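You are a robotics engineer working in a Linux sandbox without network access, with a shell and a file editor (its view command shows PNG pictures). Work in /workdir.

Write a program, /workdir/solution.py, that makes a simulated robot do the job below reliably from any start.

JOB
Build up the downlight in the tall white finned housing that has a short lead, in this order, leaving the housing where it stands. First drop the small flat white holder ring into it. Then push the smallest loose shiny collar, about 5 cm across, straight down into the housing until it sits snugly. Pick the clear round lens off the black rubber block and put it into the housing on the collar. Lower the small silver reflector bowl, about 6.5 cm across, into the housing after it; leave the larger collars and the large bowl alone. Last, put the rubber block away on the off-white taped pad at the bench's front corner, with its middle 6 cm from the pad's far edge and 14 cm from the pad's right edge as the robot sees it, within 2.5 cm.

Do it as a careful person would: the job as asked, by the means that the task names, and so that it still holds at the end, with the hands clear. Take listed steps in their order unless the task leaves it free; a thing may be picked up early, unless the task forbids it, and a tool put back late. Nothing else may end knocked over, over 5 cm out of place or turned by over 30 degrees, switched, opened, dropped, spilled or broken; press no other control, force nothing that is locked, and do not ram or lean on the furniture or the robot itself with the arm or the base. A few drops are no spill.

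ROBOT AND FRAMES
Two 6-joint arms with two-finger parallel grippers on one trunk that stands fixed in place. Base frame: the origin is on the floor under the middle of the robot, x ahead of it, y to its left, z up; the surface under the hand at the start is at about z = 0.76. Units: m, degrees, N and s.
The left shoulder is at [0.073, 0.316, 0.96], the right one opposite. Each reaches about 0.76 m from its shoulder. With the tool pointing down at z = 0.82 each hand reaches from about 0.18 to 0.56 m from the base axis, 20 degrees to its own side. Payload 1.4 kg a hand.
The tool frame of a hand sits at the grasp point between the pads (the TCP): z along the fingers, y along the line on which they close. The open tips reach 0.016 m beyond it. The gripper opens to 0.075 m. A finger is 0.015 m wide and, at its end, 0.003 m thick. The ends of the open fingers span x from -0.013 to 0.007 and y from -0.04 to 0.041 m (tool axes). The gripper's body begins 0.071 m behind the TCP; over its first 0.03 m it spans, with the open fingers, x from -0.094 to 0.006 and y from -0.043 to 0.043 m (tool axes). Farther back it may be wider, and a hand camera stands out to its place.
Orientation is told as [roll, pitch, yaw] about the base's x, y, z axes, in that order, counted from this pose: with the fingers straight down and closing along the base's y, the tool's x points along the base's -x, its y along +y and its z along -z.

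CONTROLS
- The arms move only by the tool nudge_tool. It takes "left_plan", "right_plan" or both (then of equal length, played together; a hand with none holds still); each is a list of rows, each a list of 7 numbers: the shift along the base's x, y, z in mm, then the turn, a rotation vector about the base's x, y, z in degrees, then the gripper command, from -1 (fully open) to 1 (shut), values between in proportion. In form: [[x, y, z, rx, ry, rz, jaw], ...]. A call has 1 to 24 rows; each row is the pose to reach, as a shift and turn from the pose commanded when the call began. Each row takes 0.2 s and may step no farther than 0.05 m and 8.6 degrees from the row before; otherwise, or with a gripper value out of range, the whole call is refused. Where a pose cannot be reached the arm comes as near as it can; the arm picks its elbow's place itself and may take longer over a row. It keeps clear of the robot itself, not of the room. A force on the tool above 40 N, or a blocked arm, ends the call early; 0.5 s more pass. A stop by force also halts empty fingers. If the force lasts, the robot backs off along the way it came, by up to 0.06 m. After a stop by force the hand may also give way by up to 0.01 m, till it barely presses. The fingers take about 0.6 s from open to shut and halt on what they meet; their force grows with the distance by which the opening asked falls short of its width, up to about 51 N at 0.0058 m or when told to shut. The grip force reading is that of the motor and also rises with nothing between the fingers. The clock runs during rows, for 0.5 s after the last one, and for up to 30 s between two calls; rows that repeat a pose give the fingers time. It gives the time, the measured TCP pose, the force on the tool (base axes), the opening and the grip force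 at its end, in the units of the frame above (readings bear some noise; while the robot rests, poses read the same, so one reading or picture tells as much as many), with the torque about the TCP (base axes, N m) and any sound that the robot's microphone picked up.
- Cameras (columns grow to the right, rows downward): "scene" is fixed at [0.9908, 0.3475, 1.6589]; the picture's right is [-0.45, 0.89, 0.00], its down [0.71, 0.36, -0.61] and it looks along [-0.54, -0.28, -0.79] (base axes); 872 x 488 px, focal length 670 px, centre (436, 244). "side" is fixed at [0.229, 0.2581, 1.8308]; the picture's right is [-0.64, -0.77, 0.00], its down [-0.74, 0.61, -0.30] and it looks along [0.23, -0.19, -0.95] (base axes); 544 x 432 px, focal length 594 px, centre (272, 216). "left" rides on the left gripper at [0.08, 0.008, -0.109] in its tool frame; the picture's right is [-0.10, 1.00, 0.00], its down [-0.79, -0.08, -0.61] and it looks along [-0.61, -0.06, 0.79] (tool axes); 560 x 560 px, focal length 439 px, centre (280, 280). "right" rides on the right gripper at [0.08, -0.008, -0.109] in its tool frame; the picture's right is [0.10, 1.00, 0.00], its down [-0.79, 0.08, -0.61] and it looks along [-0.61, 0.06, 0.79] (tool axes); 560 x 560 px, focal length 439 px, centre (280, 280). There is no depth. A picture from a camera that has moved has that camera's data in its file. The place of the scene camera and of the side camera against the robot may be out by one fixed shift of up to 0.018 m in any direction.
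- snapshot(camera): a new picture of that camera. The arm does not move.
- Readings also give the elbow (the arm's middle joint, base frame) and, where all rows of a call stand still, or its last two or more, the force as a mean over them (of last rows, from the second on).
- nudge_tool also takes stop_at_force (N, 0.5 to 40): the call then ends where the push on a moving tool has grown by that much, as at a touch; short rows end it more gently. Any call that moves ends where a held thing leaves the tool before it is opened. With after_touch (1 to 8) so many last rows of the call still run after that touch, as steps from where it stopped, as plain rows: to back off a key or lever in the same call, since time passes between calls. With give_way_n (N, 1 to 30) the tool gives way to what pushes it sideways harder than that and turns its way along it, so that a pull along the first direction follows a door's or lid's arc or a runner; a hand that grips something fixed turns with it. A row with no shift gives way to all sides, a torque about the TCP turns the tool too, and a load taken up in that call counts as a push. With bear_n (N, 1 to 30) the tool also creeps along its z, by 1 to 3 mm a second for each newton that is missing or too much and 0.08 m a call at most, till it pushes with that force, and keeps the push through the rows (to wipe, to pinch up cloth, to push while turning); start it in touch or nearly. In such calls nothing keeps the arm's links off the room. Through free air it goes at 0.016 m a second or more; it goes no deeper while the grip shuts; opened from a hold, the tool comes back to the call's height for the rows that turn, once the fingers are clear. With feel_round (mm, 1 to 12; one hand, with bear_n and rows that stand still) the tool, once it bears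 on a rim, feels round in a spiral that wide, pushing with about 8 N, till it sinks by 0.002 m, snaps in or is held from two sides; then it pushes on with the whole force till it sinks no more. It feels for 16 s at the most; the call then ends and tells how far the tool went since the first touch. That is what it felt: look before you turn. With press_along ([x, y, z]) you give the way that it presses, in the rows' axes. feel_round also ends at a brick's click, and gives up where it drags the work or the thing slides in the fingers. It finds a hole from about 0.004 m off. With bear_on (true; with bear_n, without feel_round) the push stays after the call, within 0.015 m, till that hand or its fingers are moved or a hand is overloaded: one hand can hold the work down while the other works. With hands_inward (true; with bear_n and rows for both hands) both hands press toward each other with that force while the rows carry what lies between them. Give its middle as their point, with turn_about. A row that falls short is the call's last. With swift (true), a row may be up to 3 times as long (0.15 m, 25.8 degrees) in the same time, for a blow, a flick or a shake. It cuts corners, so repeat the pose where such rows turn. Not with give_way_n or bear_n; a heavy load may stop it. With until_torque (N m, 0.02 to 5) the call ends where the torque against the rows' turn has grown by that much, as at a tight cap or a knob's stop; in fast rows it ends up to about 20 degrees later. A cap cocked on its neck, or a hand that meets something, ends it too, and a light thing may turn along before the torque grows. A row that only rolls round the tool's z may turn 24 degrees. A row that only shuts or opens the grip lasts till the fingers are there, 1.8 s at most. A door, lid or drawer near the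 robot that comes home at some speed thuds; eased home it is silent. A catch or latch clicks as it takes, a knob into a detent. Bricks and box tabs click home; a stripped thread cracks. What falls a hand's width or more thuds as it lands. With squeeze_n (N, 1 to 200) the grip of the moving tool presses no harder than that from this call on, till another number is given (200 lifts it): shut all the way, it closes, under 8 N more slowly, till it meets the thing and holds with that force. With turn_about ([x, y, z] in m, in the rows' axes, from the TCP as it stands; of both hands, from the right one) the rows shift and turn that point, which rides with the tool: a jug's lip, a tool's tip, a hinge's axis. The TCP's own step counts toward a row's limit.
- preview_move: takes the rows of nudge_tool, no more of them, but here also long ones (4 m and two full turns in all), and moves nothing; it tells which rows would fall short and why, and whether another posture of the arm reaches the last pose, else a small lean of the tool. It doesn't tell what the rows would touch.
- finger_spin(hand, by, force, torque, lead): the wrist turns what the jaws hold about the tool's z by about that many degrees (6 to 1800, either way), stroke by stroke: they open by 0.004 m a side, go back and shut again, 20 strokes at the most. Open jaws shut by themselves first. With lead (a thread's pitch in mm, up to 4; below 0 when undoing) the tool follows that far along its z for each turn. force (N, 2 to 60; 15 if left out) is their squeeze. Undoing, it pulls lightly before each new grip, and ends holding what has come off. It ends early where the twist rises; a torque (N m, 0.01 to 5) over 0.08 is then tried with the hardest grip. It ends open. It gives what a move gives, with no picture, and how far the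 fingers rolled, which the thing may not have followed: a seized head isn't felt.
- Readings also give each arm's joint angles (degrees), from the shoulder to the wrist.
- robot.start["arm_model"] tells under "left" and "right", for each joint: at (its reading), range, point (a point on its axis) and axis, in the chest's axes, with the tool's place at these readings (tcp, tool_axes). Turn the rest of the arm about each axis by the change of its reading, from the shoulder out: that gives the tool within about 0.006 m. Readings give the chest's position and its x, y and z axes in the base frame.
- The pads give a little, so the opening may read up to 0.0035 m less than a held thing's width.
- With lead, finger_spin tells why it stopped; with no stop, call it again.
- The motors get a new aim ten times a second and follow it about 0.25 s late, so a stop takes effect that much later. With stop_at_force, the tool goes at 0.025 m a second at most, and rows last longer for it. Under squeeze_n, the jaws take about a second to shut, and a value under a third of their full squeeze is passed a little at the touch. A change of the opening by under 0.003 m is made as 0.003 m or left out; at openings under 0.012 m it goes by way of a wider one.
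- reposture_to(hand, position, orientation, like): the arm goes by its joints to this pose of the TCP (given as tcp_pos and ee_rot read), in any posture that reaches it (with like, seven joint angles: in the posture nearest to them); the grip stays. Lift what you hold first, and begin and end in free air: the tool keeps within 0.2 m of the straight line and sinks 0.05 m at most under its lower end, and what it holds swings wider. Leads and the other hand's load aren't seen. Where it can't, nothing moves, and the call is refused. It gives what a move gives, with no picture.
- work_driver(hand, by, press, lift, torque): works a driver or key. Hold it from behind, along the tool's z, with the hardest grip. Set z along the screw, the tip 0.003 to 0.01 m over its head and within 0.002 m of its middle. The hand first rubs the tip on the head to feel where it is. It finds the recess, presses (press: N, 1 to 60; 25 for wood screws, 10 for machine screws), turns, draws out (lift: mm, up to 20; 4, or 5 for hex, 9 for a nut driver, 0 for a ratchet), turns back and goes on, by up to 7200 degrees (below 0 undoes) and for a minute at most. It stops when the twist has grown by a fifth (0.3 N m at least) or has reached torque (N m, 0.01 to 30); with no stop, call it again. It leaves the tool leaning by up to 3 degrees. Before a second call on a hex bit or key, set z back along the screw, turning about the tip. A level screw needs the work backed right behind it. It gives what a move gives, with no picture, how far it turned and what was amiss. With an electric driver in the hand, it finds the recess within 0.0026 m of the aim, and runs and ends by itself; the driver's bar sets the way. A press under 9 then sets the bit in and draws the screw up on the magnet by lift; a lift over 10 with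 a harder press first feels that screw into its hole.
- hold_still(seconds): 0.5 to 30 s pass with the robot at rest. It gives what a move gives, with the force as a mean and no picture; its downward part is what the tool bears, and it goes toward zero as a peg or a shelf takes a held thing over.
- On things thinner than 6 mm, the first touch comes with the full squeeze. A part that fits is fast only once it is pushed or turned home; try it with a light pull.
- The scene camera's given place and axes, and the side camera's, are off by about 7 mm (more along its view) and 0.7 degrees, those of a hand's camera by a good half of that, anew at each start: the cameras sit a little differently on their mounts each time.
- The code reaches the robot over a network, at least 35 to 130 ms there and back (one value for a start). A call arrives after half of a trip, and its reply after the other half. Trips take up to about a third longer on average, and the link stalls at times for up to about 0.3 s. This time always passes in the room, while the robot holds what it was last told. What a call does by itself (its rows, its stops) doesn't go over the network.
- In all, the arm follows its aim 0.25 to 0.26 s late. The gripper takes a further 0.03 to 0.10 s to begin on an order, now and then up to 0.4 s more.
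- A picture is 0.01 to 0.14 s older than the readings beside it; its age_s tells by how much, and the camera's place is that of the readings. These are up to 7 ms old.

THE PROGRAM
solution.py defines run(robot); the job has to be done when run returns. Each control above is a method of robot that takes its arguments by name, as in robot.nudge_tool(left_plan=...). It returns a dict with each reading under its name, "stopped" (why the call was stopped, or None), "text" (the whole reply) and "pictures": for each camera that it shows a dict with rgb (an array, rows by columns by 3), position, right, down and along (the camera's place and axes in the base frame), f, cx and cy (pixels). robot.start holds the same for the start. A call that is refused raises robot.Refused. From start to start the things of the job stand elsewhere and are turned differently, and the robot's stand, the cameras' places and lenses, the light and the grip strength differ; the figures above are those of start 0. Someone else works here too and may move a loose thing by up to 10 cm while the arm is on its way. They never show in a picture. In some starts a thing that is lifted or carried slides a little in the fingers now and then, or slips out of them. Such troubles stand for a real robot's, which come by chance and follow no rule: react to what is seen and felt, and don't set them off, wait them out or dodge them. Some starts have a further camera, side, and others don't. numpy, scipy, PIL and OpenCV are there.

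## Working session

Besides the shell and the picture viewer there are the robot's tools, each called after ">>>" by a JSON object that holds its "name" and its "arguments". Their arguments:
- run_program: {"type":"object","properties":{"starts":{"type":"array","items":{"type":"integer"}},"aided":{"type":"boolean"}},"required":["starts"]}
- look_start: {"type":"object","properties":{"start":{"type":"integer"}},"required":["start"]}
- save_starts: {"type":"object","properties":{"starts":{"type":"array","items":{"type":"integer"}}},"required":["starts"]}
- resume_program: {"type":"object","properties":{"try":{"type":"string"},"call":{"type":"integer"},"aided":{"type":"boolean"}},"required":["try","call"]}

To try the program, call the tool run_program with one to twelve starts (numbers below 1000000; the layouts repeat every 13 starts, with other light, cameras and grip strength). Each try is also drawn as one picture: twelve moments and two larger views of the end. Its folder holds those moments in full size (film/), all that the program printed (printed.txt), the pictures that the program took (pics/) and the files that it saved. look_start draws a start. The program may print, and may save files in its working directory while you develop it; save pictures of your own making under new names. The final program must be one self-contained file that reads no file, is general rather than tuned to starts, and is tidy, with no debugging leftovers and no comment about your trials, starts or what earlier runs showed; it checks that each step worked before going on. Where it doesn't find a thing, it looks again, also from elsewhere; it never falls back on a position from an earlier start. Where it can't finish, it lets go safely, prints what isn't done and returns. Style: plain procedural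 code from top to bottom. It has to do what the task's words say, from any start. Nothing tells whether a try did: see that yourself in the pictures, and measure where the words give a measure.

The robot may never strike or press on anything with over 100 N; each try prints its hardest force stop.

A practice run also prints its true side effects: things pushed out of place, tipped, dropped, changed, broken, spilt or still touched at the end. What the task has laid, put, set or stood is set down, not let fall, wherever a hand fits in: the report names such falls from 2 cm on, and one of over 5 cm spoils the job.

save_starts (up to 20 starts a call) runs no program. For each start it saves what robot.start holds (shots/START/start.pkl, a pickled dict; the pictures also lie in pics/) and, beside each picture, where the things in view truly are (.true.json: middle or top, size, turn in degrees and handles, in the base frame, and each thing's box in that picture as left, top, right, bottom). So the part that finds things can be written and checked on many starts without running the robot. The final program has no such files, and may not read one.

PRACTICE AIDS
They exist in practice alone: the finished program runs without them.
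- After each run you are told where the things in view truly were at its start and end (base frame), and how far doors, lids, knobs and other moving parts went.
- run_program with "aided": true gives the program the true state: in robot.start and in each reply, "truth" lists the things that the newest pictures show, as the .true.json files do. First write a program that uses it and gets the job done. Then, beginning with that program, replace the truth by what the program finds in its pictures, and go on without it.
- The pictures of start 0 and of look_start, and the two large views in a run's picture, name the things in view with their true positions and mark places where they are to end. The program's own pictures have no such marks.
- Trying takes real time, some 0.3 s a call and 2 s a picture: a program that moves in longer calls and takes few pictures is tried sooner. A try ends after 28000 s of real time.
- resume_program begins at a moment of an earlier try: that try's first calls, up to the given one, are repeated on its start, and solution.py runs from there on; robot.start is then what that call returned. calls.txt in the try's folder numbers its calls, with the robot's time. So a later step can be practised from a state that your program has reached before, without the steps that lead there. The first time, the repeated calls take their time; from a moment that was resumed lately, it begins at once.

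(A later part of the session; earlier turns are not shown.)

```bash
cd /workdir && sh dev/mk.sh && wc dev/full.py solution.py && cat dev/mk.sh && cat dev/p1.py dev/p2.py
```

```text
  1217   7511  60222 dev/full.py
  1303   7841  65134 solution.py
  2520  15352 125356 total
cd /workdir; cat dev/p1.py dev/p2.py dev/p3.py dev/p4.py > dev/full.py; cat dev/full.py dev/hooks.py "$@" > solution.py; python3 -m py_compile solution.py
"""Builds up the downlight (ring, collar, lens, reflector) and puts the rubber block away on the pad.

The fixed cameras propose where things are; the hand's camera confirms and measures them by fitting their outlines.
A thing's place is the middle of its top. The hand's place is the point between the ends of its fingers.
"""
from contextlib import suppress

import cv2
import numpy as np
from scipy.ndimage import map_coordinates, maximum_filter
from scipy.spatial.transform import Rotation

BENCH = 0.76
TRAVEL = BENCH + 0.115
UP = np.array([0.0, 0.0, 1.0])
FLAT = np.array([1.0, 1.0, 0.0])

# The arm. A rotation is counted from "fingers down, closing along y", like the robot's own readings.
TOOL_DOWN = np.diag([-1.0, 1.0, -1.0])
JOINTS = [0, 1, 3, 4, 5, 6]
TIP = np.array([-0.005, 0.0, -0.016])
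FULL_GAP = 0.075
# For each joint: degrees by which it trails its aim, degrees lost when a short move reverses, and N m per degree.
LAG = np.array([0.24, 0.9, 0.33, 0.38, 0.42, 0.28])
PLAY = np.array([0.0, 0.0, 0.0, 0.2, 0.65, 0.0])
STIFFNESS = np.array([1.4, 1.4, 1.4, 0.175, 0.175, 0.175])
LEAST_BEND, MOST_BEND = 24.0, 150.0
REACH = 0.665
# The tilt at which the wedge of the fingers stands symmetric.
UPRIGHT = 23
# Sections through a finger, in tool axes: z, x of its sloping edge, thickness.
FINGER = np.array([(0.016, 0.001, 0.0025), (-0.006, -0.021, 0.007), (-0.024, -0.039, 0.015), (-0.052, -0.075, 0.029)])

# The things. circles: radius, height from the top, and whether the picture gets lighter outward (1), darker (-1) or either (0).
# underside: the circles that show when it lies the other way up.
# solid: heights and radii of a body that hides parts of the circles.
# looks: weighted cues for the coarse search, each on a band of some radius, height and width.
# grip: depth of the fingertips under the top, opening to go in with, opening to ask for, opening when it holds.
# ahead: how far outward of its middle it is gripped, which lets the leaning fingers go deeper into the housing.
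# squeeze: the limit on the grip's force. loosen: the opening that lets it go inside the housing.
# seat: how far under the housing's rim the top of the part comes to lie.
THINGS = {
    "housing": dict(
        height=0.067, radius=0.047, circles=[(0.0461, 0.0, -1), (0.0359, 0.0, 1)],
        looks=[("edge", 0.0461, 0.0, 0.0012, -0.6), ("edge", 0.0359, 0.0, 0.0012, 0.6)]),
    "ring": dict(
        height=0.003, radius=0.019, circles=[(0.019, 0.0, -1), (0.0088, 0.0, 1)], underside=[(0.019, 0.0, -1), (0.0064, 0.0, 1)],
        looks=[("edge", 0.019, 0.0, 0.0009, -0.65), ("edge", 0.0088, 0.0, 0.0009, 0.4), ("busy", 0.03, 0.0, 0.003, -0.4)],
        grip=(0.0045, 0.052, 0.0, 0.0365), squeeze=15, loosen=0.041, seat=0.049),
    "collar": dict(
        height=0.028, radius=0.0265, circles=[(0.025, -0.0134, 1), (0.0077, 0.0, 0)],
        solid=[(-0.0134, 0.019), (0.0, 0.0105)],
        looks=[("edge", 0.0245, -0.0134, 0.0009, 0.3), ("edge", 0.0077, 0.0, 0.0009, 0.3),
               ("edge", 0.0275, -0.0134, 0.0009, -0.18), ("busy", 0.016, -0.0134, 0.005, 0.68),
               ("busy", 0.038, -0.0134, 0.003, -0.36)],
        grip=(0.019, 0.066, 0.0, 0.051), squeeze=15, loosen=0.0552, seat=0.024),
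    "lens": dict(
        height=0.003, radius=0.0225, circles=[(0.0209, 0.0, 1), (0.0221, -0.0004, -1), (0.0221, -0.0019, -1)],
        solid=[(-0.0004, 0.0219)],
        looks=[("edge", 0.0228, 0.0, 0.0009, -1.15), ("busy", 0.008, 0.0, 0.005, -0.25), ("busy", 0.034, 0.0, 0.003, -0.14)],
        grip=(0.005, 0.058, 0.0, 0.0435), ahead=0.0015, squeeze=15, loosen=0.047, seat=0.021),
    "reflector": dict(
        height=0.025, radius=0.035, circles=[(0.0322, -0.0219, 1), (0.0343, -0.0223, -1), (0.0213, 0.0, 0), (0.0235, 0.0, 0)],
        solid=[(-0.02, 0.0305), (-0.01, 0.0285), (0.0, 0.0225)],
        looks=[("edge", 0.0345, -0.0221, 0.0009, -0.26), ("edge", 0.0213, 0.0, 0.0009, 0.6),
               ("edge", 0.031, -0.0221, 0.0009, 0.48), ("busy", 0.046, -0.0221, 0.003, -0.14)],
        grip=(0.0115, 0.02, 0.041, 0.0298), squeeze=200, loosen=0.02, seat=0.007),
    "block": dict(
        height=0.024, radius=0.034,
        looks=[("dark", 0.008, -0.012, 0.007, 1.3), ("dark", 0.056, -0.012, 0.005, -1.3),
               ("busy", 0.06, -0.012, 0.005, -0.7)],
        grip=(0.013, 0.06, 0.0, 0.0286), squeeze=15),
}
PARTS = ["ring", "collar", "lens", "reflector"]
BLOCK = np.array([0.06, 0.03, 0.024])
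MOUTH = 0.0358
PAD = np.array([0.26, 0.31])
PAD_TOP = BENCH + 0.002
FROM_PAD_EDGES = np.array([-0.06, 0.14, 0.0])

TRIES = 10
# The reflector enters the mouth with its near edge lowered by DIP degrees. Each try lowers a slightly different point of it.
DIP = 12
SWERVES = (0, 18, -18, 9, -9, 18)
PUSHES = (5, 11, 17)
WORK_AREA = np.array([0.2, -0.42]), np.array([0.8, 0.7])
# Where the hand looks next when a thing isn't found: bearing from its shoulder toward the other arm, and distance.
OUTLOOKS = [None, (-15, 0.5), (15, 0.55), (35, 0.55), (30, 0.38), (-5, 0.38), (-40, 0.45), (0, 0.66), (25, 0.66)]


# ---------------------------------------------------------------- geometry

def turn(vector):
    return cv2.Rodrigues(np.radians(np.array(vector, float)))[0]


def turn_between(a, b):
    return Rotation.from_matrix(b @ a.T).as_rotvec(degrees=True)


def turn_onto(a, b):
    """The shortest turn from one direction to another."""
    axis = np.cross(a, b)
    return axis / (np.linalg.norm(axis) + 1e-12) * np.degrees(np.arctan2(np.linalg.norm(axis), a @ b))


def attitude(yaw, tilt):
    """The hand turned by yaw, its fingers pointing outward by tilt."""
    return turn([0, 0, yaw]) @ turn([0, -tilt, 0])


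def level_distance(a, b):
    return float(np.hypot(a[0] - b[0], a[1] - b[1]))


def clipped(vector, length):
    return vector * min(1.0, length / (np.linalg.norm(vector) + 1e-9))


def ring_of(count):
    angles = np.arange(count) * 2 * np.pi / count
    return np.stack([np.cos(angles), np.sin(angles), 0 * angles], 1)


def box(*sides):
    return np.stack(np.meshgrid(*sides), -1).reshape(-1, 3)


def finger_corners(sections, gap, side):
    return np.array([(x, side * (gap / 2 + y), z) for z, sloping, thick in sections
                     for x in (sloping, 0.007) for y in (0, thick)])


def hand_points(gap, rotation):
    """Points on the fingers, the gripper's body and the camera, measured from the fingertips."""
    depths = np.arange(0.016, -0.052, -0.001)
    sections = np.stack([np.interp(-depths, -FINGER[:, 0], column) for column in FINGER.T], 1)
    body = box(np.linspace(-0.094, 0.01, 6), np.linspace(-0.075, 0.075, 9), [-0.068])
    camera = box(np.linspace(0.055, 0.11, 4), np.linspace(-0.035, 0.035, 5), [-0.093, -0.125])
    points = np.vstack([finger_corners(sections, gap, -1), finger_corners(sections, gap, 1), body, camera])
    return (points @ TOOL_DOWN - TIP) @ rotation.T


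# ---------------------------------------------------------------- the arms

def new_arm(robot, side):
    """lean: how the hand truly stands against its reading. mount: where its camera truly sits."""
    arm = dict(robot=robot, side=side, model=robot.start["arm_model"][side], reply=robot.start,
               chest=np.array(robot.start["chest position"]), lean=np.eye(3), mount=np.zeros(3), calibrated=False,
               lag=np.array([LAG, LAG]), way=np.zeros(6), most_bend=MOST_BEND, load=None)
    view, (position, rotation) = as_view(robot.start["pictures"][side]), read_pose(arm)
    arm.update(shoulder=arm["chest"] + arm["model"]["point"][0], aim=joint_angles(arm),
               camera=(view["axes"] @ (position - view["position"]), view["axes"] @ rotation))
    return arm


def reading(arm, name):
    return np.array(arm["reply"][arm["side"] + "_" + name], float)


def read_pose(arm):
    return reading(arm, "tcp_pos"), Rotation.from_euler("xyz", reading(arm, "ee_rot"), degrees=True).as_matrix()


def tip_pose(arm):
    position, rotation = read_pose(arm)
    rotation = arm["lean"] @ rotation
    return position + rotation @ TIP, rotation


def bearing(arm, point):
    return np.degrees(np.arctan2(point[1] - arm["shoulder"][1], point[0] - arm["shoulder"][0]))


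def forward(arm, angles):
    """The TCP's position and rotation at these joint angles, and the Jacobian."""
    model = arm["model"]
    rotation, shift, axes, points = np.eye(3), arm["chest"], [], []
    for angle, j in zip(angles, JOINTS):
        axis, point = np.array(model["axis"][j]) / np.linalg.norm(model["axis"][j]), np.array(model["point"][j])
        axes.append(rotation @ axis)
        points.append(rotation @ point + shift)
        rotation = rotation @ turn(axis * (angle - model["at"][j]))
        shift = points[-1] - rotation @ point
    position = rotation @ model["tcp"] + shift
    jacobian = np.vstack([np.cross(axes, position - np.array(points)).T, np.array(axes).T])
    return position, rotation @ np.array(model["tool_axes"]).T @ TOOL_DOWN, jacobian


def least_bend(arm, tip):
    """The elbow is kept from straightening. A hand that leans inward reaches farther than it reads, and needs more bend."""
    inward = arm["lean"] @ UP @ turn([0, 0, bearing(arm, tip)])[:, 0]
    return 2 * np.degrees(np.arccos(np.cos(np.radians(LEAST_BEND / 2)) - 0.5 * max(inward, 0)))


def inverse(arm, tip, rotation):
    """The joint angles that come nearest to a pose of the fingertips, and whether they reach it."""
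    position, rotation = tip - rotation @ TIP, arm["lean"].T @ rotation
    limits = np.array(arm["model"]["range"])[JOINTS] + [2.0, -2.0]
    limits[2] = least_bend(arm, tip), arm["most_bend"]
    angles = np.array([bearing(arm, tip) * (1 if arm["side"] == "right" else -1), 40, 70, 50, 90, 0])
    for _ in range(30):
        at, facing, jacobian = forward(arm, angles)
        error = np.r_[position - at, 0.05 * np.radians(turn_between(facing, rotation))]
        jacobian[3:] *= 0.05
        free = np.ones(6, bool)
        for _ in range(2):
            step = np.zeros(6)
            step[free] = np.degrees(np.linalg.lstsq(jacobian[:, free], error, rcond=1e-4)[0])
            free &= ~((angles <= limits[:, 0]) & (step < 0) | (angles >= limits[:, 1]) & (step > 0))
        if np.abs(step).max() < 0.002:
            break
        angles = np.clip(angles + step * min(1.0, 25 / np.abs(step).max()), *limits.T)
    return angles, np.linalg.norm(error) < 5e-5


def joint_angles(arm):
    """The joint readings, refined by the finer reading of the pose."""
    rounded = reading(arm, "joint angles")[JOINTS]
    at, facing, jacobian = forward(arm, rounded)
    position, rotation = read_pose(arm)
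    error = np.r_[(position - at) / 1e-4, np.radians(turn_between(facing, rotation)) / 6e-4]
    jacobian = np.radians(jacobian) / np.repeat([1e-4, 6e-4], 3)[:, None]
    return rounded + np.linalg.solve(jacobian.T @ jacobian + np.eye(6) / 0.04 ** 2, jacobian.T @ error)


def drive(arm, aim):
    """Sets the joints' aims. A move that is stopped, by a knock or by a thing slipping out, raises RuntimeError."""
    position, rotation, _ = forward(arm, aim)
    try:
        arm["reply"] = arm["robot"].reposture_to(
            hand=arm["side"], position=position.tolist(), like=np.insert(aim, 2, 0.0).tolist(),
            orientation=Rotation.from_matrix(rotation).as_euler("xyz", degrees=True).tolist())
    except arm["robot"].Refused:
        if aim[2] > 135:
            # The folded arm comes too near to the robot itself.
            arm["most_bend"] = aim[2] - 4
        raise
    arm["aim"] = joint_angles(arm) if arm["reply"]["stopped"] else aim
    if arm["reply"]["stopped"]:
        raise RuntimeError(arm["reply"]["stopped"])


def shift_joints(arm, change, fine=False):
    """Turns the joints, aiming each beyond its goal by the lag that its friction has shown so far.

    In a fine move the wrist's joints, which follow closely, just have their aims shifted.
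    """
    angles = joint_angles(arm)
    way = np.sign(change) * (np.abs(change) > 0.03)
    entry = (way > 0).astype(int), np.arange(6)
    scale = np.array([1, level_distance(forward(arm, angles + change)[0], arm["shoulder"]) / 0.5, 1, 1, 1, 1])
    aim = np.where(fine & (PLAY > 0), arm["aim"] + change + PLAY * (way - arm["way"]) / 2,
                   angles + change + way * arm["lag"][entry] * scale)
    drive(arm, np.where(way == 0, arm["aim"], aim))
    shown = (arm["aim"] - joint_angles(arm)) * way / scale
    moved = ((joint_angles(arm) - angles) * way > 0.3) & (shown < LAG + 0.55)
    arm["lag"][entry] += 0.25 * moved * (np.maximum(shown, 0) - arm["lag"][entry])
    arm["way"] = np.where(way == 0, arm["way"], way)


def move(arm, tip, rotation):
    shift_joints(arm, inverse(arm, tip, rotation)[0] - joint_angles(arm))


def relax(arm):
    """Takes off any push by aiming the joints at where they are."""
    drive(arm, joint_angles(arm))
    arm["way"] = np.zeros(6)


def levers(arm):
    """How far the fingertips go for a radian of each joint."""
    position, _, jacobian = forward(arm, joint_angles(arm))
    return jacobian[:3] + np.cross(jacobian[3:].T, tip_pose(arm)[0] - position).T


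def trim(arm, miss):
    """A short move by the wrist alone. The shoulder joins in only where the height is to change."""
    lever, joints, change = levers(arm), [3, 4, 1] if miss[2] else [3, 4], np.zeros(6)
    change[joints] = np.linalg.solve(lever[:len(joints), joints], miss[:len(joints)])
    change *= np.abs(change) * np.linalg.norm(lever, axis=0) > 0.0004
    height = tip_pose(arm)[0][2]
    shift_joints(arm, np.degrees(change), fine=True)
    if miss[2] > 0.002 and tip_pose(arm)[0][2] - height < 0.3 * miss[2]:
        arm["lag"][0, 1] += 0.2


def settle(arm, tip, within, tries=4):
    """Trims the fingertips' place. Returns how far they stay above it, as they do when something bears them."""
    for _ in range(tries):
        miss = tip - tip_pose(arm)[0]
        miss[2] *= abs(miss[2]) > 0.002
        if np.linalg.norm(miss) < within:
            break
        trim(arm, miss)
    return tip_pose(arm)[0][2] - tip[2]


def touch_down(arm, lowest):
    """Goes down in short steps till the hand is borne or has reached the lowest height, and takes the push off."""
    stalls = 0
    while stalls < 2 and tip_pose(arm)[0][2] > lowest:
        height = tip_pose(arm)[0][2]
        trim(arm, -(0.003 + 0.0015 * stalls) * UP)
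        stalls = stalls + 1 if height - tip_pose(arm)[0][2] < 0.001 else 0
    if stalls:
        relax(arm)


def push_down(arm, force):
    """Aims the soft joints so that their torques add up to a push straight down at the fingertips."""
    torques = -force * levers(arm)[2]
    drive(arm, joint_angles(arm) + torques / STIFFNESS + np.sign(torques) * np.minimum(LAG, np.abs(torques)))


def rise(arm, height=TRAVEL):
    tip, rotation = tip_pose(arm)
    if tip[2] < height - 0.008:
        move(arm, tip * FLAT + height * UP, rotation)


def travel(arm, tip, rotation):
    """Goes to a pose by way of a height that clears everything on the bench."""
    rise(arm)
    start, facing = tip_pose(arm)
    end, swing = tip * FLAT + max(tip[2], TRAVEL) * UP, turn_between(facing, rotation)
    legs = int(max(np.linalg.norm(end - start) / (0.08 if arm["load"] else 0.16), np.linalg.norm(swing) / 60)) + 1
    for share in np.arange(1, legs) / legs:
        angles, reached = inverse(arm, start + share * (end - start), turn(share * swing) @ facing)
        if reached or arm["load"]:
            with suppress(arm["robot"].Refused):
                shift_joints(arm, angles - joint_angles(arm))
    move(arm, end, rotation)
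    if tip[2] < TRAVEL:
        move(arm, tip, rotation)


def rest(arm, shoulder):
    """Folds the arm up over its shoulder, clear of the work and of the cameras' view of it."""
    rise(arm, TRAVEL + 0.03)
    drive(arm, np.array([shoulder, -28, 100, 85, 90, 0]))


def set_gap(arm, gap, **options):
    jaw = float(np.clip(1 - 2 * gap / FULL_GAP, -1, 1))
    arm["reply"] = arm["robot"].nudge_tool(**{arm["side"] + "_plan": [[0] * 6 + [jaw]] * 4}, **options)


def least_tilt(arm, point, least=UPRIGHT):
    """How far the fingers must point outward to work at a point."""
    yaw = bearing(arm, point)
    beyond = point + turn([0, 0, yaw]) @ [0.004, 0, 0.04]
    for tilt in range(least, 48, 2):
        angles, reached = inverse(arm, beyond, attitude(yaw, tilt))
        if reached or angles[2] > 120:
            return tilt
    return 48


def look_at(arm, point, into=False):
    """Brings a point into the hand camera's view, beside any load; into rolls the camera round to look down a bore."""
    roll, sight = (108, [0.001, 0.067, -0.073]) if into else (0, [0.03, -0.085, -0.11] if arm["load"] else [0.03, 0.0, -0.15])
    for tilt in range(12 if into else 0, 50, 3):
        rotation = attitude(bearing(arm, point), tilt) @ turn([0, 0, roll])
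        angles, reached = inverse(arm, point - rotation @ sight, rotation)
        if reached and (into or angles[2] > 55):
            break
    travel(arm, point - rotation @ sight, rotation)
```

```bash
cd /workdir && cat dev/p4.py
```

```text
# ---------------------------------------------------------------- finding things

def fixed_views(site):
    """New pictures from the fixed cameras, shifted to agree with what the hand has measured."""
    views = {}
    for camera, shift in site["shifts"].items():
        views[camera] = as_view(site["robot"].snapshot(camera=camera)["pictures"][camera])
        views[camera]["position"] += shift
    return views


def levels(name):
    """The heights at which the top of a loose thing can be."""
    top = BENCH + THINGS[name]["height"]
    return [top + BLOCK[2], top] if name == "lens" else [top]


def sightings(view, name, low, high):
    """Places between two corners where a loose thing seems to stand, as (score, place), the best first."""
    hits = [hit for top in levels(name) for hit in search(view, name, top, low, high)]
    if name == "block":
        # Much else is as dark as the block, so its outline has to decide.
        depth, tilt = (0.016, 1.5) if "tcp" in view else (0.0, 0.01)
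        fits = [measure_standing(view, name, place, 0.015, depth, tilt) for _, place in hits[:8]]
        hits = [(fit["quality"], fit["top"]) for fit in fits if fit["quality"] > 0.55]
    return sorted(hits, key=lambda hit: -hit[0])


def survey(site, views):
    """Lists where each thing still on the bench may be, the likeliest place first, and notes the clear cases."""
    places, taken = {}, []
    for name in site["loose"]:
        hits = [hit for view in views for hit in sightings(view, name, *WORK_AREA)]
        places[name] = []
        for score, place in sorted(hits, key=lambda hit: -hit[0]):
            near = min(level_distance(place, site[side]["shoulder"]) for side in site["hands"][name]) < REACH
            if near and all(level_distance(place, other) > 0.035 for other in places[name] + taken):
                if score > 0.8 and not places[name]:
                    taken.append(place)
                    if name not in site["places"] or level_distance(place, site["places"][name]) > 0.025:
                        site["places"][name] = place
                places[name].append(place)
    return places


def confirm(arm, view, name, guess, span, level=True, enough=0.62):
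    """Measures a standing thing from the hand. As it stands level, its seeming tilt tells how the hand leans."""
    found = measure_standing(view, name, guess, span, tilt=4.0 if level else 1.5)
    correction = turn(-found["tilt"])
    found["top"] = view["tcp"] + correction @ (found["top"] - view["tcp"])
    # A larger thing of the same shape fits too, but seems to float above the bench.
    floating = min(abs(found["top"][2] - top) for top in levels(name)) / np.linalg.norm(found["top"] - view["position"])
    if found["quality"] < (0.75 if name == "block" else enough) or floating > 0.17:
        return None
    if level:
        arm["lean"] = correction @ arm["lean"]
    return found


def bench_view(arm):
    """The hand's picture without what it holds."""
    view = hand_view(arm)
    if not arm["calibrated"] and view["gap"] > 0.05 and not arm["load"]:
        arm["calibrated"] = calibrate_mount(arm, view)
        view = hand_view(arm) if arm["calibrated"] else view
    return hide(view, arm["load"]["name"], load_top(arm)) if arm["load"] else view


def locate(arm, site, name):
    """Finds a thing on the bench, moving the hand to one outlook after another till it shows. None if it doesn't."""
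    for outlook in OUTLOOKS:
        if outlook:
            with suppress(arm["robot"].Refused):
                look_at(arm, arm["shoulder"] * FLAT + turn([0, 0, outlook[0] * arm["inward"]]) @ [outlook[1], 0, BENCH + 0.1])
        views = list(fixed_views(site).values()) + ([bench_view(arm)] if outlook else [])
        for place in survey(site, views)[name][:2]:
            if level_distance(place, arm["shoulder"]) > REACH:
                continue
            look_at(arm, place)
            view = bench_view(arm)
            hits = sightings(view, name, np.maximum(place[:2] - 0.17, WORK_AREA[0]), place[:2] + 0.17)
            for guess, span in [(near, 0.006) for _, near in hits[:2]] + [(place, 0.035)]:
                found = confirm(arm, view, name, guess, span, level=name == "housing")
                if found:
                    site["places"][name] = found["top"]
                    return found
    return None


def register(site, housing):
    """Shifts the fixed cameras so that they see the housing where the hand has measured it."""
    for camera, view in fixed_views(site).items():
        hits = search(view, "housing", levels("housing")[0], housing[:2] - 0.11, housing[:2] + 0.11)
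        if hits and level_distance(hits[0][1], housing) < 0.05:
            site["shifts"][camera] = site["shifts"][camera] + (housing - hits[0][1]) * FLAT


# ---------------------------------------------------------------- picking up and setting down

def grip_attitude(arm, site, name, top, yaw, tilt, swings):
    """The attitude nearest to the wished one that the arm reaches and that keeps the hand off the other things."""
    depth, gap = THINGS[name]["grip"][:2]
    others = [(site["places"][other], THINGS[other]["radius"]) for other in site["loose"]
              if other != name and other in site["places"]]
    options = []
    for swing in swings:
        for change in (0, -6, 6, -12, 12, 18):
            rotation = attitude(yaw + swing, tilt + change)
            points = top - depth * UP + hand_points(gap, rotation)
            room = min([np.maximum(np.hypot(*(points - place).T[:2]) - radius, points[:, 2] - place[2] - 0.008).min()
                        for place, radius in others] + [1.0])
            options.append((abs(swing) / 30 + abs(change) / 4 + max(0, 0.012 - room) * 800, rotation))
    for _, rotation in sorted(options, key=lambda option: option[0]):
        if inverse(arm, top + 0.036 * UP, rotation)[1] and inverse(arm, top - depth * UP, rotation)[1]:
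            return rotation
    raise RuntimeError(f"the {name} is out of reach")


def holds(arm, name):
    return abs(reading(arm, "finger_gap") - THINGS[name]["grip"][3]) < 0.0027


def load_top(arm):
    tip, rotation = tip_pose(arm)
    return tip + rotation @ arm["load"]["offset"]


def see_load(arm, view, enough=0.4):
    """Measures how the held thing sits in the fingers: its top and its axis, both in the hand's frame."""
    load, (tip, rotation) = arm["load"], tip_pose(arm)
    if not holds(arm, load["name"]):
        raise RuntimeError(f"the {load['name']} is no longer in the fingers")
    found = measure_held(view, load["name"], load_top(arm), rotation @ load["axis"], enough)
    if found["quality"] < 0.3:
        raise RuntimeError(f"the {load['name']} sits badly in the fingers")
    if load["name"] == "ring":
        # Taken off the bench, it sits at the very ends of the fingers. If it seems higher, it is farther along the sight.
        sight = found["top"] - view["position"]
        found["top"] = found["top"] + sight * min(0.0, tip[2] + 0.004 - found["top"][2]) / sight[2]
    load.update(offset=rotation.T @ (found["top"] - tip), axis=rotation.T @ turn(found["tilt"]) @ UP)


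def take(arm, site, name, found, tilt):
    """Picks a thing up, looking at it anew at each stage of the way down, and checks that it came along."""
    depth, entry, grip, held = THINGS[name]["grip"]
    top, yaw, swings = found["top"], bearing(arm, found["top"]), (0, 20, -20, 40, -40, 65, -65, 90, -90)
    tilt = max(tilt, least_tilt(arm, top))
    if name == "block" or name == "lens" and top[2] > BENCH + BLOCK[2] / 2 + 0.003:
        if name == "lens":
            found = measure_standing(hide(bench_view(arm), "lens", top), "block", top - 0.003 * UP, 0.016, 0.004, 1.0)
        yaw, swings = yaw + (found["yaw"] - yaw + 90) % 180 - 90, (0, 12, -12)
    rotation = grip_attitude(arm, site, name, top, yaw, tilt, swings)
    ahead, wedge = THINGS[name].get("ahead", 0.0) * np.cross(rotation[:, 1], UP), rotation @ attitude(0, -UPRIGHT) @ UP
    set_gap(arm, max(entry, 0.052))
    travel(arm, top + 0.036 * UP, rotation)
    for height, allowed in ((0.011, 0.025), (-depth, 0.012)):
        found = confirm(arm, bench_view(arm), name, top, 0.025)
        if not found or level_distance(found["top"], top) > allowed or not arm["calibrated"]:
            raise RuntimeError(f"the {name} is not to be seen under the hand")
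        top = found["top"]
        if entry < 0.052 and height > 0:
            set_gap(arm, entry)
        tip = top + ahead + height * wedge / wedge[2]
        move(arm, tip, rotation)
        settle(arm, tip, 0.002, tries=3)
    set_gap(arm, grip, squeeze_n=THINGS[name]["squeeze"])
    for _ in range(3):
        # The reflector is held from inside. The fingers taper, so their opening tells if they are deep enough to hold it firmly.
        shallow = reading(arm, "finger_gap") - held
        if name == "reflector" and 0.0015 < abs(shallow) < 0.007:
            tip = tip * FLAT + (tip_pose(arm)[0][2] - shallow) * UP
            set_gap(arm, entry)
            trim(arm, tip - tip_pose(arm)[0])
            set_gap(arm, grip)
    if not holds(arm, name):
        set_gap(arm, entry)
        raise RuntimeError(f"the fingers missed the {name}")
    tip, facing = tip_pose(arm)
    arm["load"] = dict(name=name, offset=facing.T @ (top - tip), axis=facing.T @ UP, origin=top, rotation=facing, tilt=tilt)
    move(arm, tip + 0.02 * UP, rotation)
    see_load(arm, hand_view(arm), enough=1.0)


def release(arm, gap):
    """Lets the load go. Fingers that jam against a wall close again and, if they still hold it, open a little higher."""
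    held = reading(arm, "finger_gap")
    for _ in range(4):
        set_gap(arm, gap)
        if reading(arm, "finger_gap") < min(gap - 0.0008, held + 0.006):
            set_gap(arm, held - 0.004)
        if abs(reading(arm, "finger_gap") - held) > 0.002:
            arm["load"] = None
            return
        trim(arm, 0.003 * UP)
    raise RuntimeError(f"the fingers would not let go of the {arm['load']['name']}")


def set_down(arm, top, rotation):
    load = arm["load"]
    travel(arm, top + 0.04 * UP - rotation @ load["offset"], rotation)
    see_load(arm, hand_view(arm))
    tip = top - rotation @ load["offset"]
    move(arm, tip + 0.015 * UP, rotation)
    settle(arm, tip + 0.015 * UP, 0.002, tries=2)
    touch_down(arm, tip[2] - 0.03)
    release(arm, THINGS[load["name"]]["grip"][1])
    rise(arm)


def let_go(arm):
    """Frees the hand after a mishap: what it still holds goes back to where it was taken from."""
    load = arm["load"]
    for _ in range(8):
        # Fingers that have lost their load take a while to shut.
        gap = reading(arm, "finger_gap")
        arm["reply"] = arm["robot"].hold_still(seconds=1.0)
        if abs(reading(arm, "finger_gap") - gap) < 0.0006:
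            break
    try:
        if load and abs(reading(arm, "finger_gap") - THINGS[load["name"]]["grip"][2]) > 0.0015:
            tip = load["origin"] - load["rotation"] @ load["offset"]
            if level_distance(tip, tip_pose(arm)[0]) > 0.012 or tip_pose(arm)[0][2] > tip[2] + 0.05:
                travel(arm, tip + 0.04 * UP, load["rotation"])
            touch_down(arm, tip[2] + 0.002)
            release(arm, THINGS[load["name"]]["grip"][1])
    except (RuntimeError, arm["robot"].Refused) as trouble:
        print("while setting it back:", trouble)
    arm["load"] = None
    for _ in range(3):
        with suppress(RuntimeError, arm["robot"].Refused):
            rise(arm)
            set_gap(arm, FULL_GAP)
            return


# ---------------------------------------------------------------- the housing

def depth_that_fits(gap, rotation, aside, room):
    """How far under the rim the fingertips can go, aside of its middle, while the widening fingers keep some room."""
    points = hand_points(gap, rotation) + aside * FLAT
    radii = np.hypot(*points.T[:2])
    return points[(radii > MOUTH - room) & (radii < THINGS["housing"]["radius"] + 0.008), 2].min()


def waist(arm):
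    """Where the held part is widest: the middle of its lowest circle."""
    load = arm["load"]
    return load_top(arm) + min(height for _, height, _ in THINGS[load["name"]]["circles"]) * tip_pose(arm)[1] @ load["axis"]


def see_rim(arm, site, view, span):
    """Measures the housing's rim anew. Returns whether it showed."""
    found = confirm(arm, view, "housing", site["places"]["housing"], span, enough=0.5)
    if found:
        site["places"]["housing"] = found["top"]
    return bool(found)


def line_up(arm, site, aside, within, dip=0):
    """Brings the held part just over the housing's mouth: centred but for aside, and level but for a dip away from aside."""
    load, rotation = arm["load"], None
    height, dipped = THINGS[load["name"]]["height"], turn(dip * np.cross(aside, UP) / (np.linalg.norm(aside) + 1e-9))
    hover = height + THINGS[load["name"]]["radius"] * np.radians(dip) + 0.006
    for _ in range(12):
        if rotation is None:
            rim = site["places"]["housing"]
            rotation = usual = dipped @ attitude(bearing(arm, rim), least_tilt(arm, rim, load["tilt"] + dip) - dip)
            travel(arm, rim + (hover + 0.01) * UP - rotation @ load["offset"], rotation)
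        view = hand_view(arm)
        see_load(arm, view)
        if not see_rim(arm, site, hide(view, load["name"], load_top(arm)), 0.02):
            if not locate(arm, site, "housing"):
                raise RuntimeError("the housing is not to be seen")
            rotation = None
            continue
        (tip, facing), rim = tip_pose(arm), site["places"]["housing"]
        righting = turn_onto(facing @ load["axis"], dipped @ UP)
        miss = (rim + aside - waist(arm)) * FLAT + (rim[2] + hover - load_top(arm)[2]) * UP
        righted, askew = turn(righting) @ facing, np.linalg.norm(righting) / (2 if height < 0.01 else 1)
        if askew > 4 and np.linalg.norm(turn_between(usual, righted)) < 25 and inverse(arm, tip + 0.01 * UP, righted)[1]:
            rotation = righted
            move(arm, rim + (hover + 0.004) * UP - rotation @ load["offset"], rotation)
        elif askew > 8:
            raise RuntimeError(f"the {load['name']} hangs askew")
        elif np.linalg.norm(miss) > 0.012:
            move(arm, tip + miss, rotation)
        elif not -0.005 < miss[2] < 0.003:
            trim(arm, miss)
        elif np.hypot(*miss[:2]) > within:
            trim(arm, miss * FLAT)
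        else:
            return
    raise RuntimeError(f"the {load['name']} would not line up with the housing")


def sink_loose(arm, site, aside):
    """Takes a part with play down to its seat, or as far as the fingers fit, and centres it there by the camera."""
    load, (tip, rotation) = arm["load"], tip_pose(arm)
    thing, offset = THINGS[load["name"]], rotation @ load["offset"]
    depth = min(thing["seat"] + offset[2], depth_that_fits(thing["loosen"], rotation, aside - offset, 0.002))
    move(arm, tip * FLAT + (site["places"]["housing"][2] - depth + 0.003) * UP, rotation)
    for attempt in range(9):
        if not see_rim(arm, site, hand_view(arm), 0.008):
            return False
        rim = site["places"]["housing"]
        miss, above = (rim + aside - waist(arm)) * FLAT, tip_pose(arm)[0][2] - rim[2] + depth
        if abs(above - 0.001) > 0.003 + 0.0005 * attempt:
            trim(arm, miss - above * UP)
        elif np.linalg.norm(miss) > 0.001 + 0.0002 * attempt:
            trim(arm, miss)
        else:
            return True
    return False


def sink_close(arm, site, aside):
    """Takes a part that barely fits down to its seat. Returns whether it got there.

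    Its low edge dips into the mouth and is drawn back against the wall, which centres it. Then it is levelled.
    """
    load, rim = arm["load"], site["places"]["housing"]
    for _ in range(3):
        if waist(arm)[2] > rim[2] + 0.0075:
            trim(arm, rim + 0.0065 * UP + aside - waist(arm))
    trim(arm, (rim - 0.004 * aside / np.linalg.norm(aside) - waist(arm)) * FLAT)
    for _ in range(2):
        if waist(arm)[2] > rim[2] - 0.007:
            trim(arm, (rim[2] - 0.011 - waist(arm)[2]) * UP)
    if waist(arm)[2] > rim[2] - 0.007:
        return False
    facing = tip_pose(arm)[1]
    level = turn(turn_onto(facing @ load["axis"], UP)) @ facing
    seat = rim - THINGS[load["name"]]["seat"] * UP - level @ load["offset"]
    move(arm, seat + 0.014 * UP, level)
    trim(arm, seat + 0.002 * UP - tip_pose(arm)[0])
    touch_down(arm, seat[2] - 0.006)
    return tip_pose(arm)[0][2] < seat[2] + 0.006


def put_in(arm, site, name):
    """Takes the held part down into the housing, lets it go there and draws the fingers out."""
    for swerve in SWERVES:
        if name == "reflector":
            aside = 0.0025 * turn([0, 0, bearing(arm, site["places"]["housing"]) + swerve])[:, 0]
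            line_up(arm, site, aside, 0.0015, DIP)
            sunk = sink_close(arm, site, aside)
        else:
            line_up(arm, site, np.zeros(3), 0.0025)
            sunk = sink_loose(arm, site, clipped(site["aside"], 0.006 if name == "collar" else 0.002))
        if not holds(arm, name):
            raise RuntimeError(f"the {name} is no longer in the fingers")
        if sunk:
            if name == "lens":
                # It has to land softly to stay on the collar's narrow top.
                (tip, rotation), rim = tip_pose(arm), site["places"]["housing"]
                touch_down(arm, rim[2] + 0.002 - depth_that_fits(THINGS[name]["loosen"], rotation, tip - rim, 0.0))
            release(arm, THINGS[name]["loosen"])
            if name in ("ring", "collar"):
                set_gap(arm, 0.0)
                if reading(arm, "finger_gap") > 0.01:
                    set_gap(arm, THINGS[name]["loosen"])
            rise(arm, site["places"]["housing"][2] + 0.015)
            return
    raise RuntimeError(f"the {name} would not go into the housing")


def reach_in(arm, site, aside, depth):
    """Brings the shut fingertips just over a place in the housing, and returns that place."""
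    rim = site["places"]["housing"]
    rotation = attitude(bearing(arm, rim), least_tilt(arm, rim))
    set_gap(arm, 0.0)
    travel(arm, rim + 0.012 * UP, rotation)
    for height, span in ((0.008, 0.02), (0.003, 0.008)):
        if not see_rim(arm, site, hand_view(arm), span):
            raise RuntimeError("the housing is not to be seen")
        place = site["places"]["housing"] + aside - depth * UP
        if height > 0.005:
            move(arm, place + height * UP, rotation)
        settle(arm, place + height * UP, 0.0015, tries=3)
    return place


def press_collar(arm, site, aside):
    """Pushes the collar straight down with the shut fingertips, as long as they stay on its top."""
    top = reach_in(arm, site, aside, THINGS["collar"]["seat"])
    for force in PUSHES:
        push_down(arm, force)
        if level_distance(tip_pose(arm)[0], top) > 0.009:
            break
    relax(arm)
    rise(arm, site["places"]["housing"][2] + 0.015)


def centre_collar(arm, site, aside):
    """Drags the collar to the middle, with the shut fingertips resting on its top."""
    reach_in(arm, site, aside, THINGS["collar"]["seat"])
    push_down(arm, PUSHES[0])
    goal = tip_pose(arm)[0] - 0.8 * aside
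    for _ in range(5):
        miss = (goal - tip_pose(arm)[0]) * FLAT
        if -miss @ aside < 0.001 * np.linalg.norm(aside):
            break
        trim(arm, clipped(miss, 0.005))
    relax(arm)
    rise(arm, site["places"]["housing"][2] + 0.015)


def look_inside(arm, site, name):
    """Looks down into the housing. Returns how far off the middle the part lies there, or None if it doesn't."""
    for _ in range(2):
        look_at(arm, site["places"]["housing"], into=True)
        view = hand_view(arm)
        housing = measure_standing(view, "housing", site["places"]["housing"], 0.035)
        if housing["quality"] > 0.5:
            return measure_inside(view, housing, name)
        if not locate(arm, site, "housing"):
            break
    raise RuntimeError("the housing is not to be seen")


def build_in(arm, site, name):
    """Gets one part onto its seat, looking into the housing after each step for what is still to do."""
    pressed, drags = name != "collar", 0
    for attempt in range(TRIES):
        try:
            aside = look_inside(arm, site, name) if attempt else None
            if aside is None:
                found = locate(arm, site, name)
                if not found:
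                    return False
                tilt = max(least_tilt(arm, site["places"]["housing"]), least_tilt(arm, found["top"]))
                take(arm, site, name, found, tilt)
                site["places"].pop(name)
                put_in(arm, site, name)
            elif not pressed and drags < 2 and np.linalg.norm(aside) > 0.0055:
                drags += 1
                centre_collar(arm, site, aside)
            elif not pressed:
                press_collar(arm, site, aside)
                pressed = True
            else:
                site["aside"] = aside
                site["loose"].remove(name)
                return True
        except (RuntimeError, arm["robot"].Refused) as trouble:
            print(f"{name}: {trouble}")
            let_go(arm)
    return False


# ---------------------------------------------------------------- the block

def block_and_goal(views):
    """The block's place and its goal on the pad, as the mean over the pictures that show both. None for what doesn't show."""
    goals, pairs = [], []
    for view in views:
        goal = pad_goal(view)
        if goal is None:
            continue
        goals.append(goal)
        # Nothing else on the pad is dark, so less of the block has to show there.
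        hits = [place for score, place in sightings(view, "block", *WORK_AREA)
                if score > 0.75 or level_distance(place, goal) < 0.04]
        if hits:
            pairs.append((hits[0], goal))
    if pairs:
        return np.mean(pairs, 0)
    return None, np.mean(goals, 0) if goals else None


def look_at_pad(site):
    """Looks with the fixed cameras. If the pad doesn't show, the right arm makes way and the left hand looks too."""
    left, right = site["left"], site["right"]
    block, goal = block_and_goal(fixed_views(site).values())
    if goal is not None:
        return block, goal
    rest(right, joint_angles(right)[0])
    travel(left, left["shoulder"] * FLAT + turn([0, 0, -55]) @ [0.38, 0, BENCH + 0.25], attitude(-55, 20))
    view = bench_view(left)
    rest(left, -30)
    return block_and_goal([view, *fixed_views(site).values()])


def put_block_away(site):
    """Carries the block to the pad, measures where it has come to lie and moves it again till that is right."""
    left, right = site["left"], site["right"]
    site["loose"].append("block")
    rest(left, -30)
    for _ in range(TRIES):
        block, goal = look_at_pad(site)
        if goal is None:
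            return False
        if block is not None and level_distance(block, goal) < 0.015:
            return True
        arm, shoulder = (left, -30) if least_tilt(left, goal) < 42 else (right, 40)
        try:
            if arm is right and joint_angles(arm)[0] < 20:
                rest(arm, joint_angles(arm)[0])
                rest(arm, shoulder)
            found = locate(arm, site, "block")
            if not found or block is None and level_distance(found["top"], goal) < 0.015:
                rest(arm, shoulder)
                return bool(found)
            tilt = max(least_tilt(arm, goal), least_tilt(arm, found["top"]))
            take(arm, site, "block", found, tilt)
            origin = arm["load"]["origin"]
            if block is None or level_distance(origin, block) > 0.03:
                block = origin * FLAT + levels("block")[0] * UP
            set_down(arm, goal + origin - block + BLOCK[2] * UP, attitude(bearing(arm, goal), tilt))
        except (RuntimeError, arm["robot"].Refused) as trouble:
            print(f"block: {trouble}")
            let_go(arm)
        rest(arm, shoulder)
    return False


# ---------------------------------------------------------------- the job

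def run(robot):
    left, right = new_arm(robot, "left"), new_arm(robot, "right")
    left["inward"], right["inward"] = -1, 1
    site = dict(robot=robot, left=left, right=right, places={}, aside=np.zeros(3),
                loose=["housing", "ring", "reflector", "lens", "collar"],
                hands={name: ["left", "right"] if name == "block" else ["left"] for name in THINGS},
                shifts={camera: np.zeros(3) for camera in ("scene", "side") if camera in robot.start["pictures"]})
    to_do = PARTS + ["block"]
    try:
        if tip_pose(right)[0][1] > -0.25:
            rest(right, joint_angles(right)[0])
        housing = locate(left, site, "housing")
        if housing:
            register(site, housing["top"])
            while to_do and (put_block_away(site) if to_do[0] == "block" else build_in(left, site, to_do[0])):
                to_do.pop(0)
    except (RuntimeError, ValueError, robot.Refused) as trouble:
        print("stopped:", trouble)
    if to_do:
        for arm in (left, right):
            if arm["load"] or arm is left:
                let_go(arm)
        print("not done:", ", ".join(to_do))
    else:
        print("done")
```

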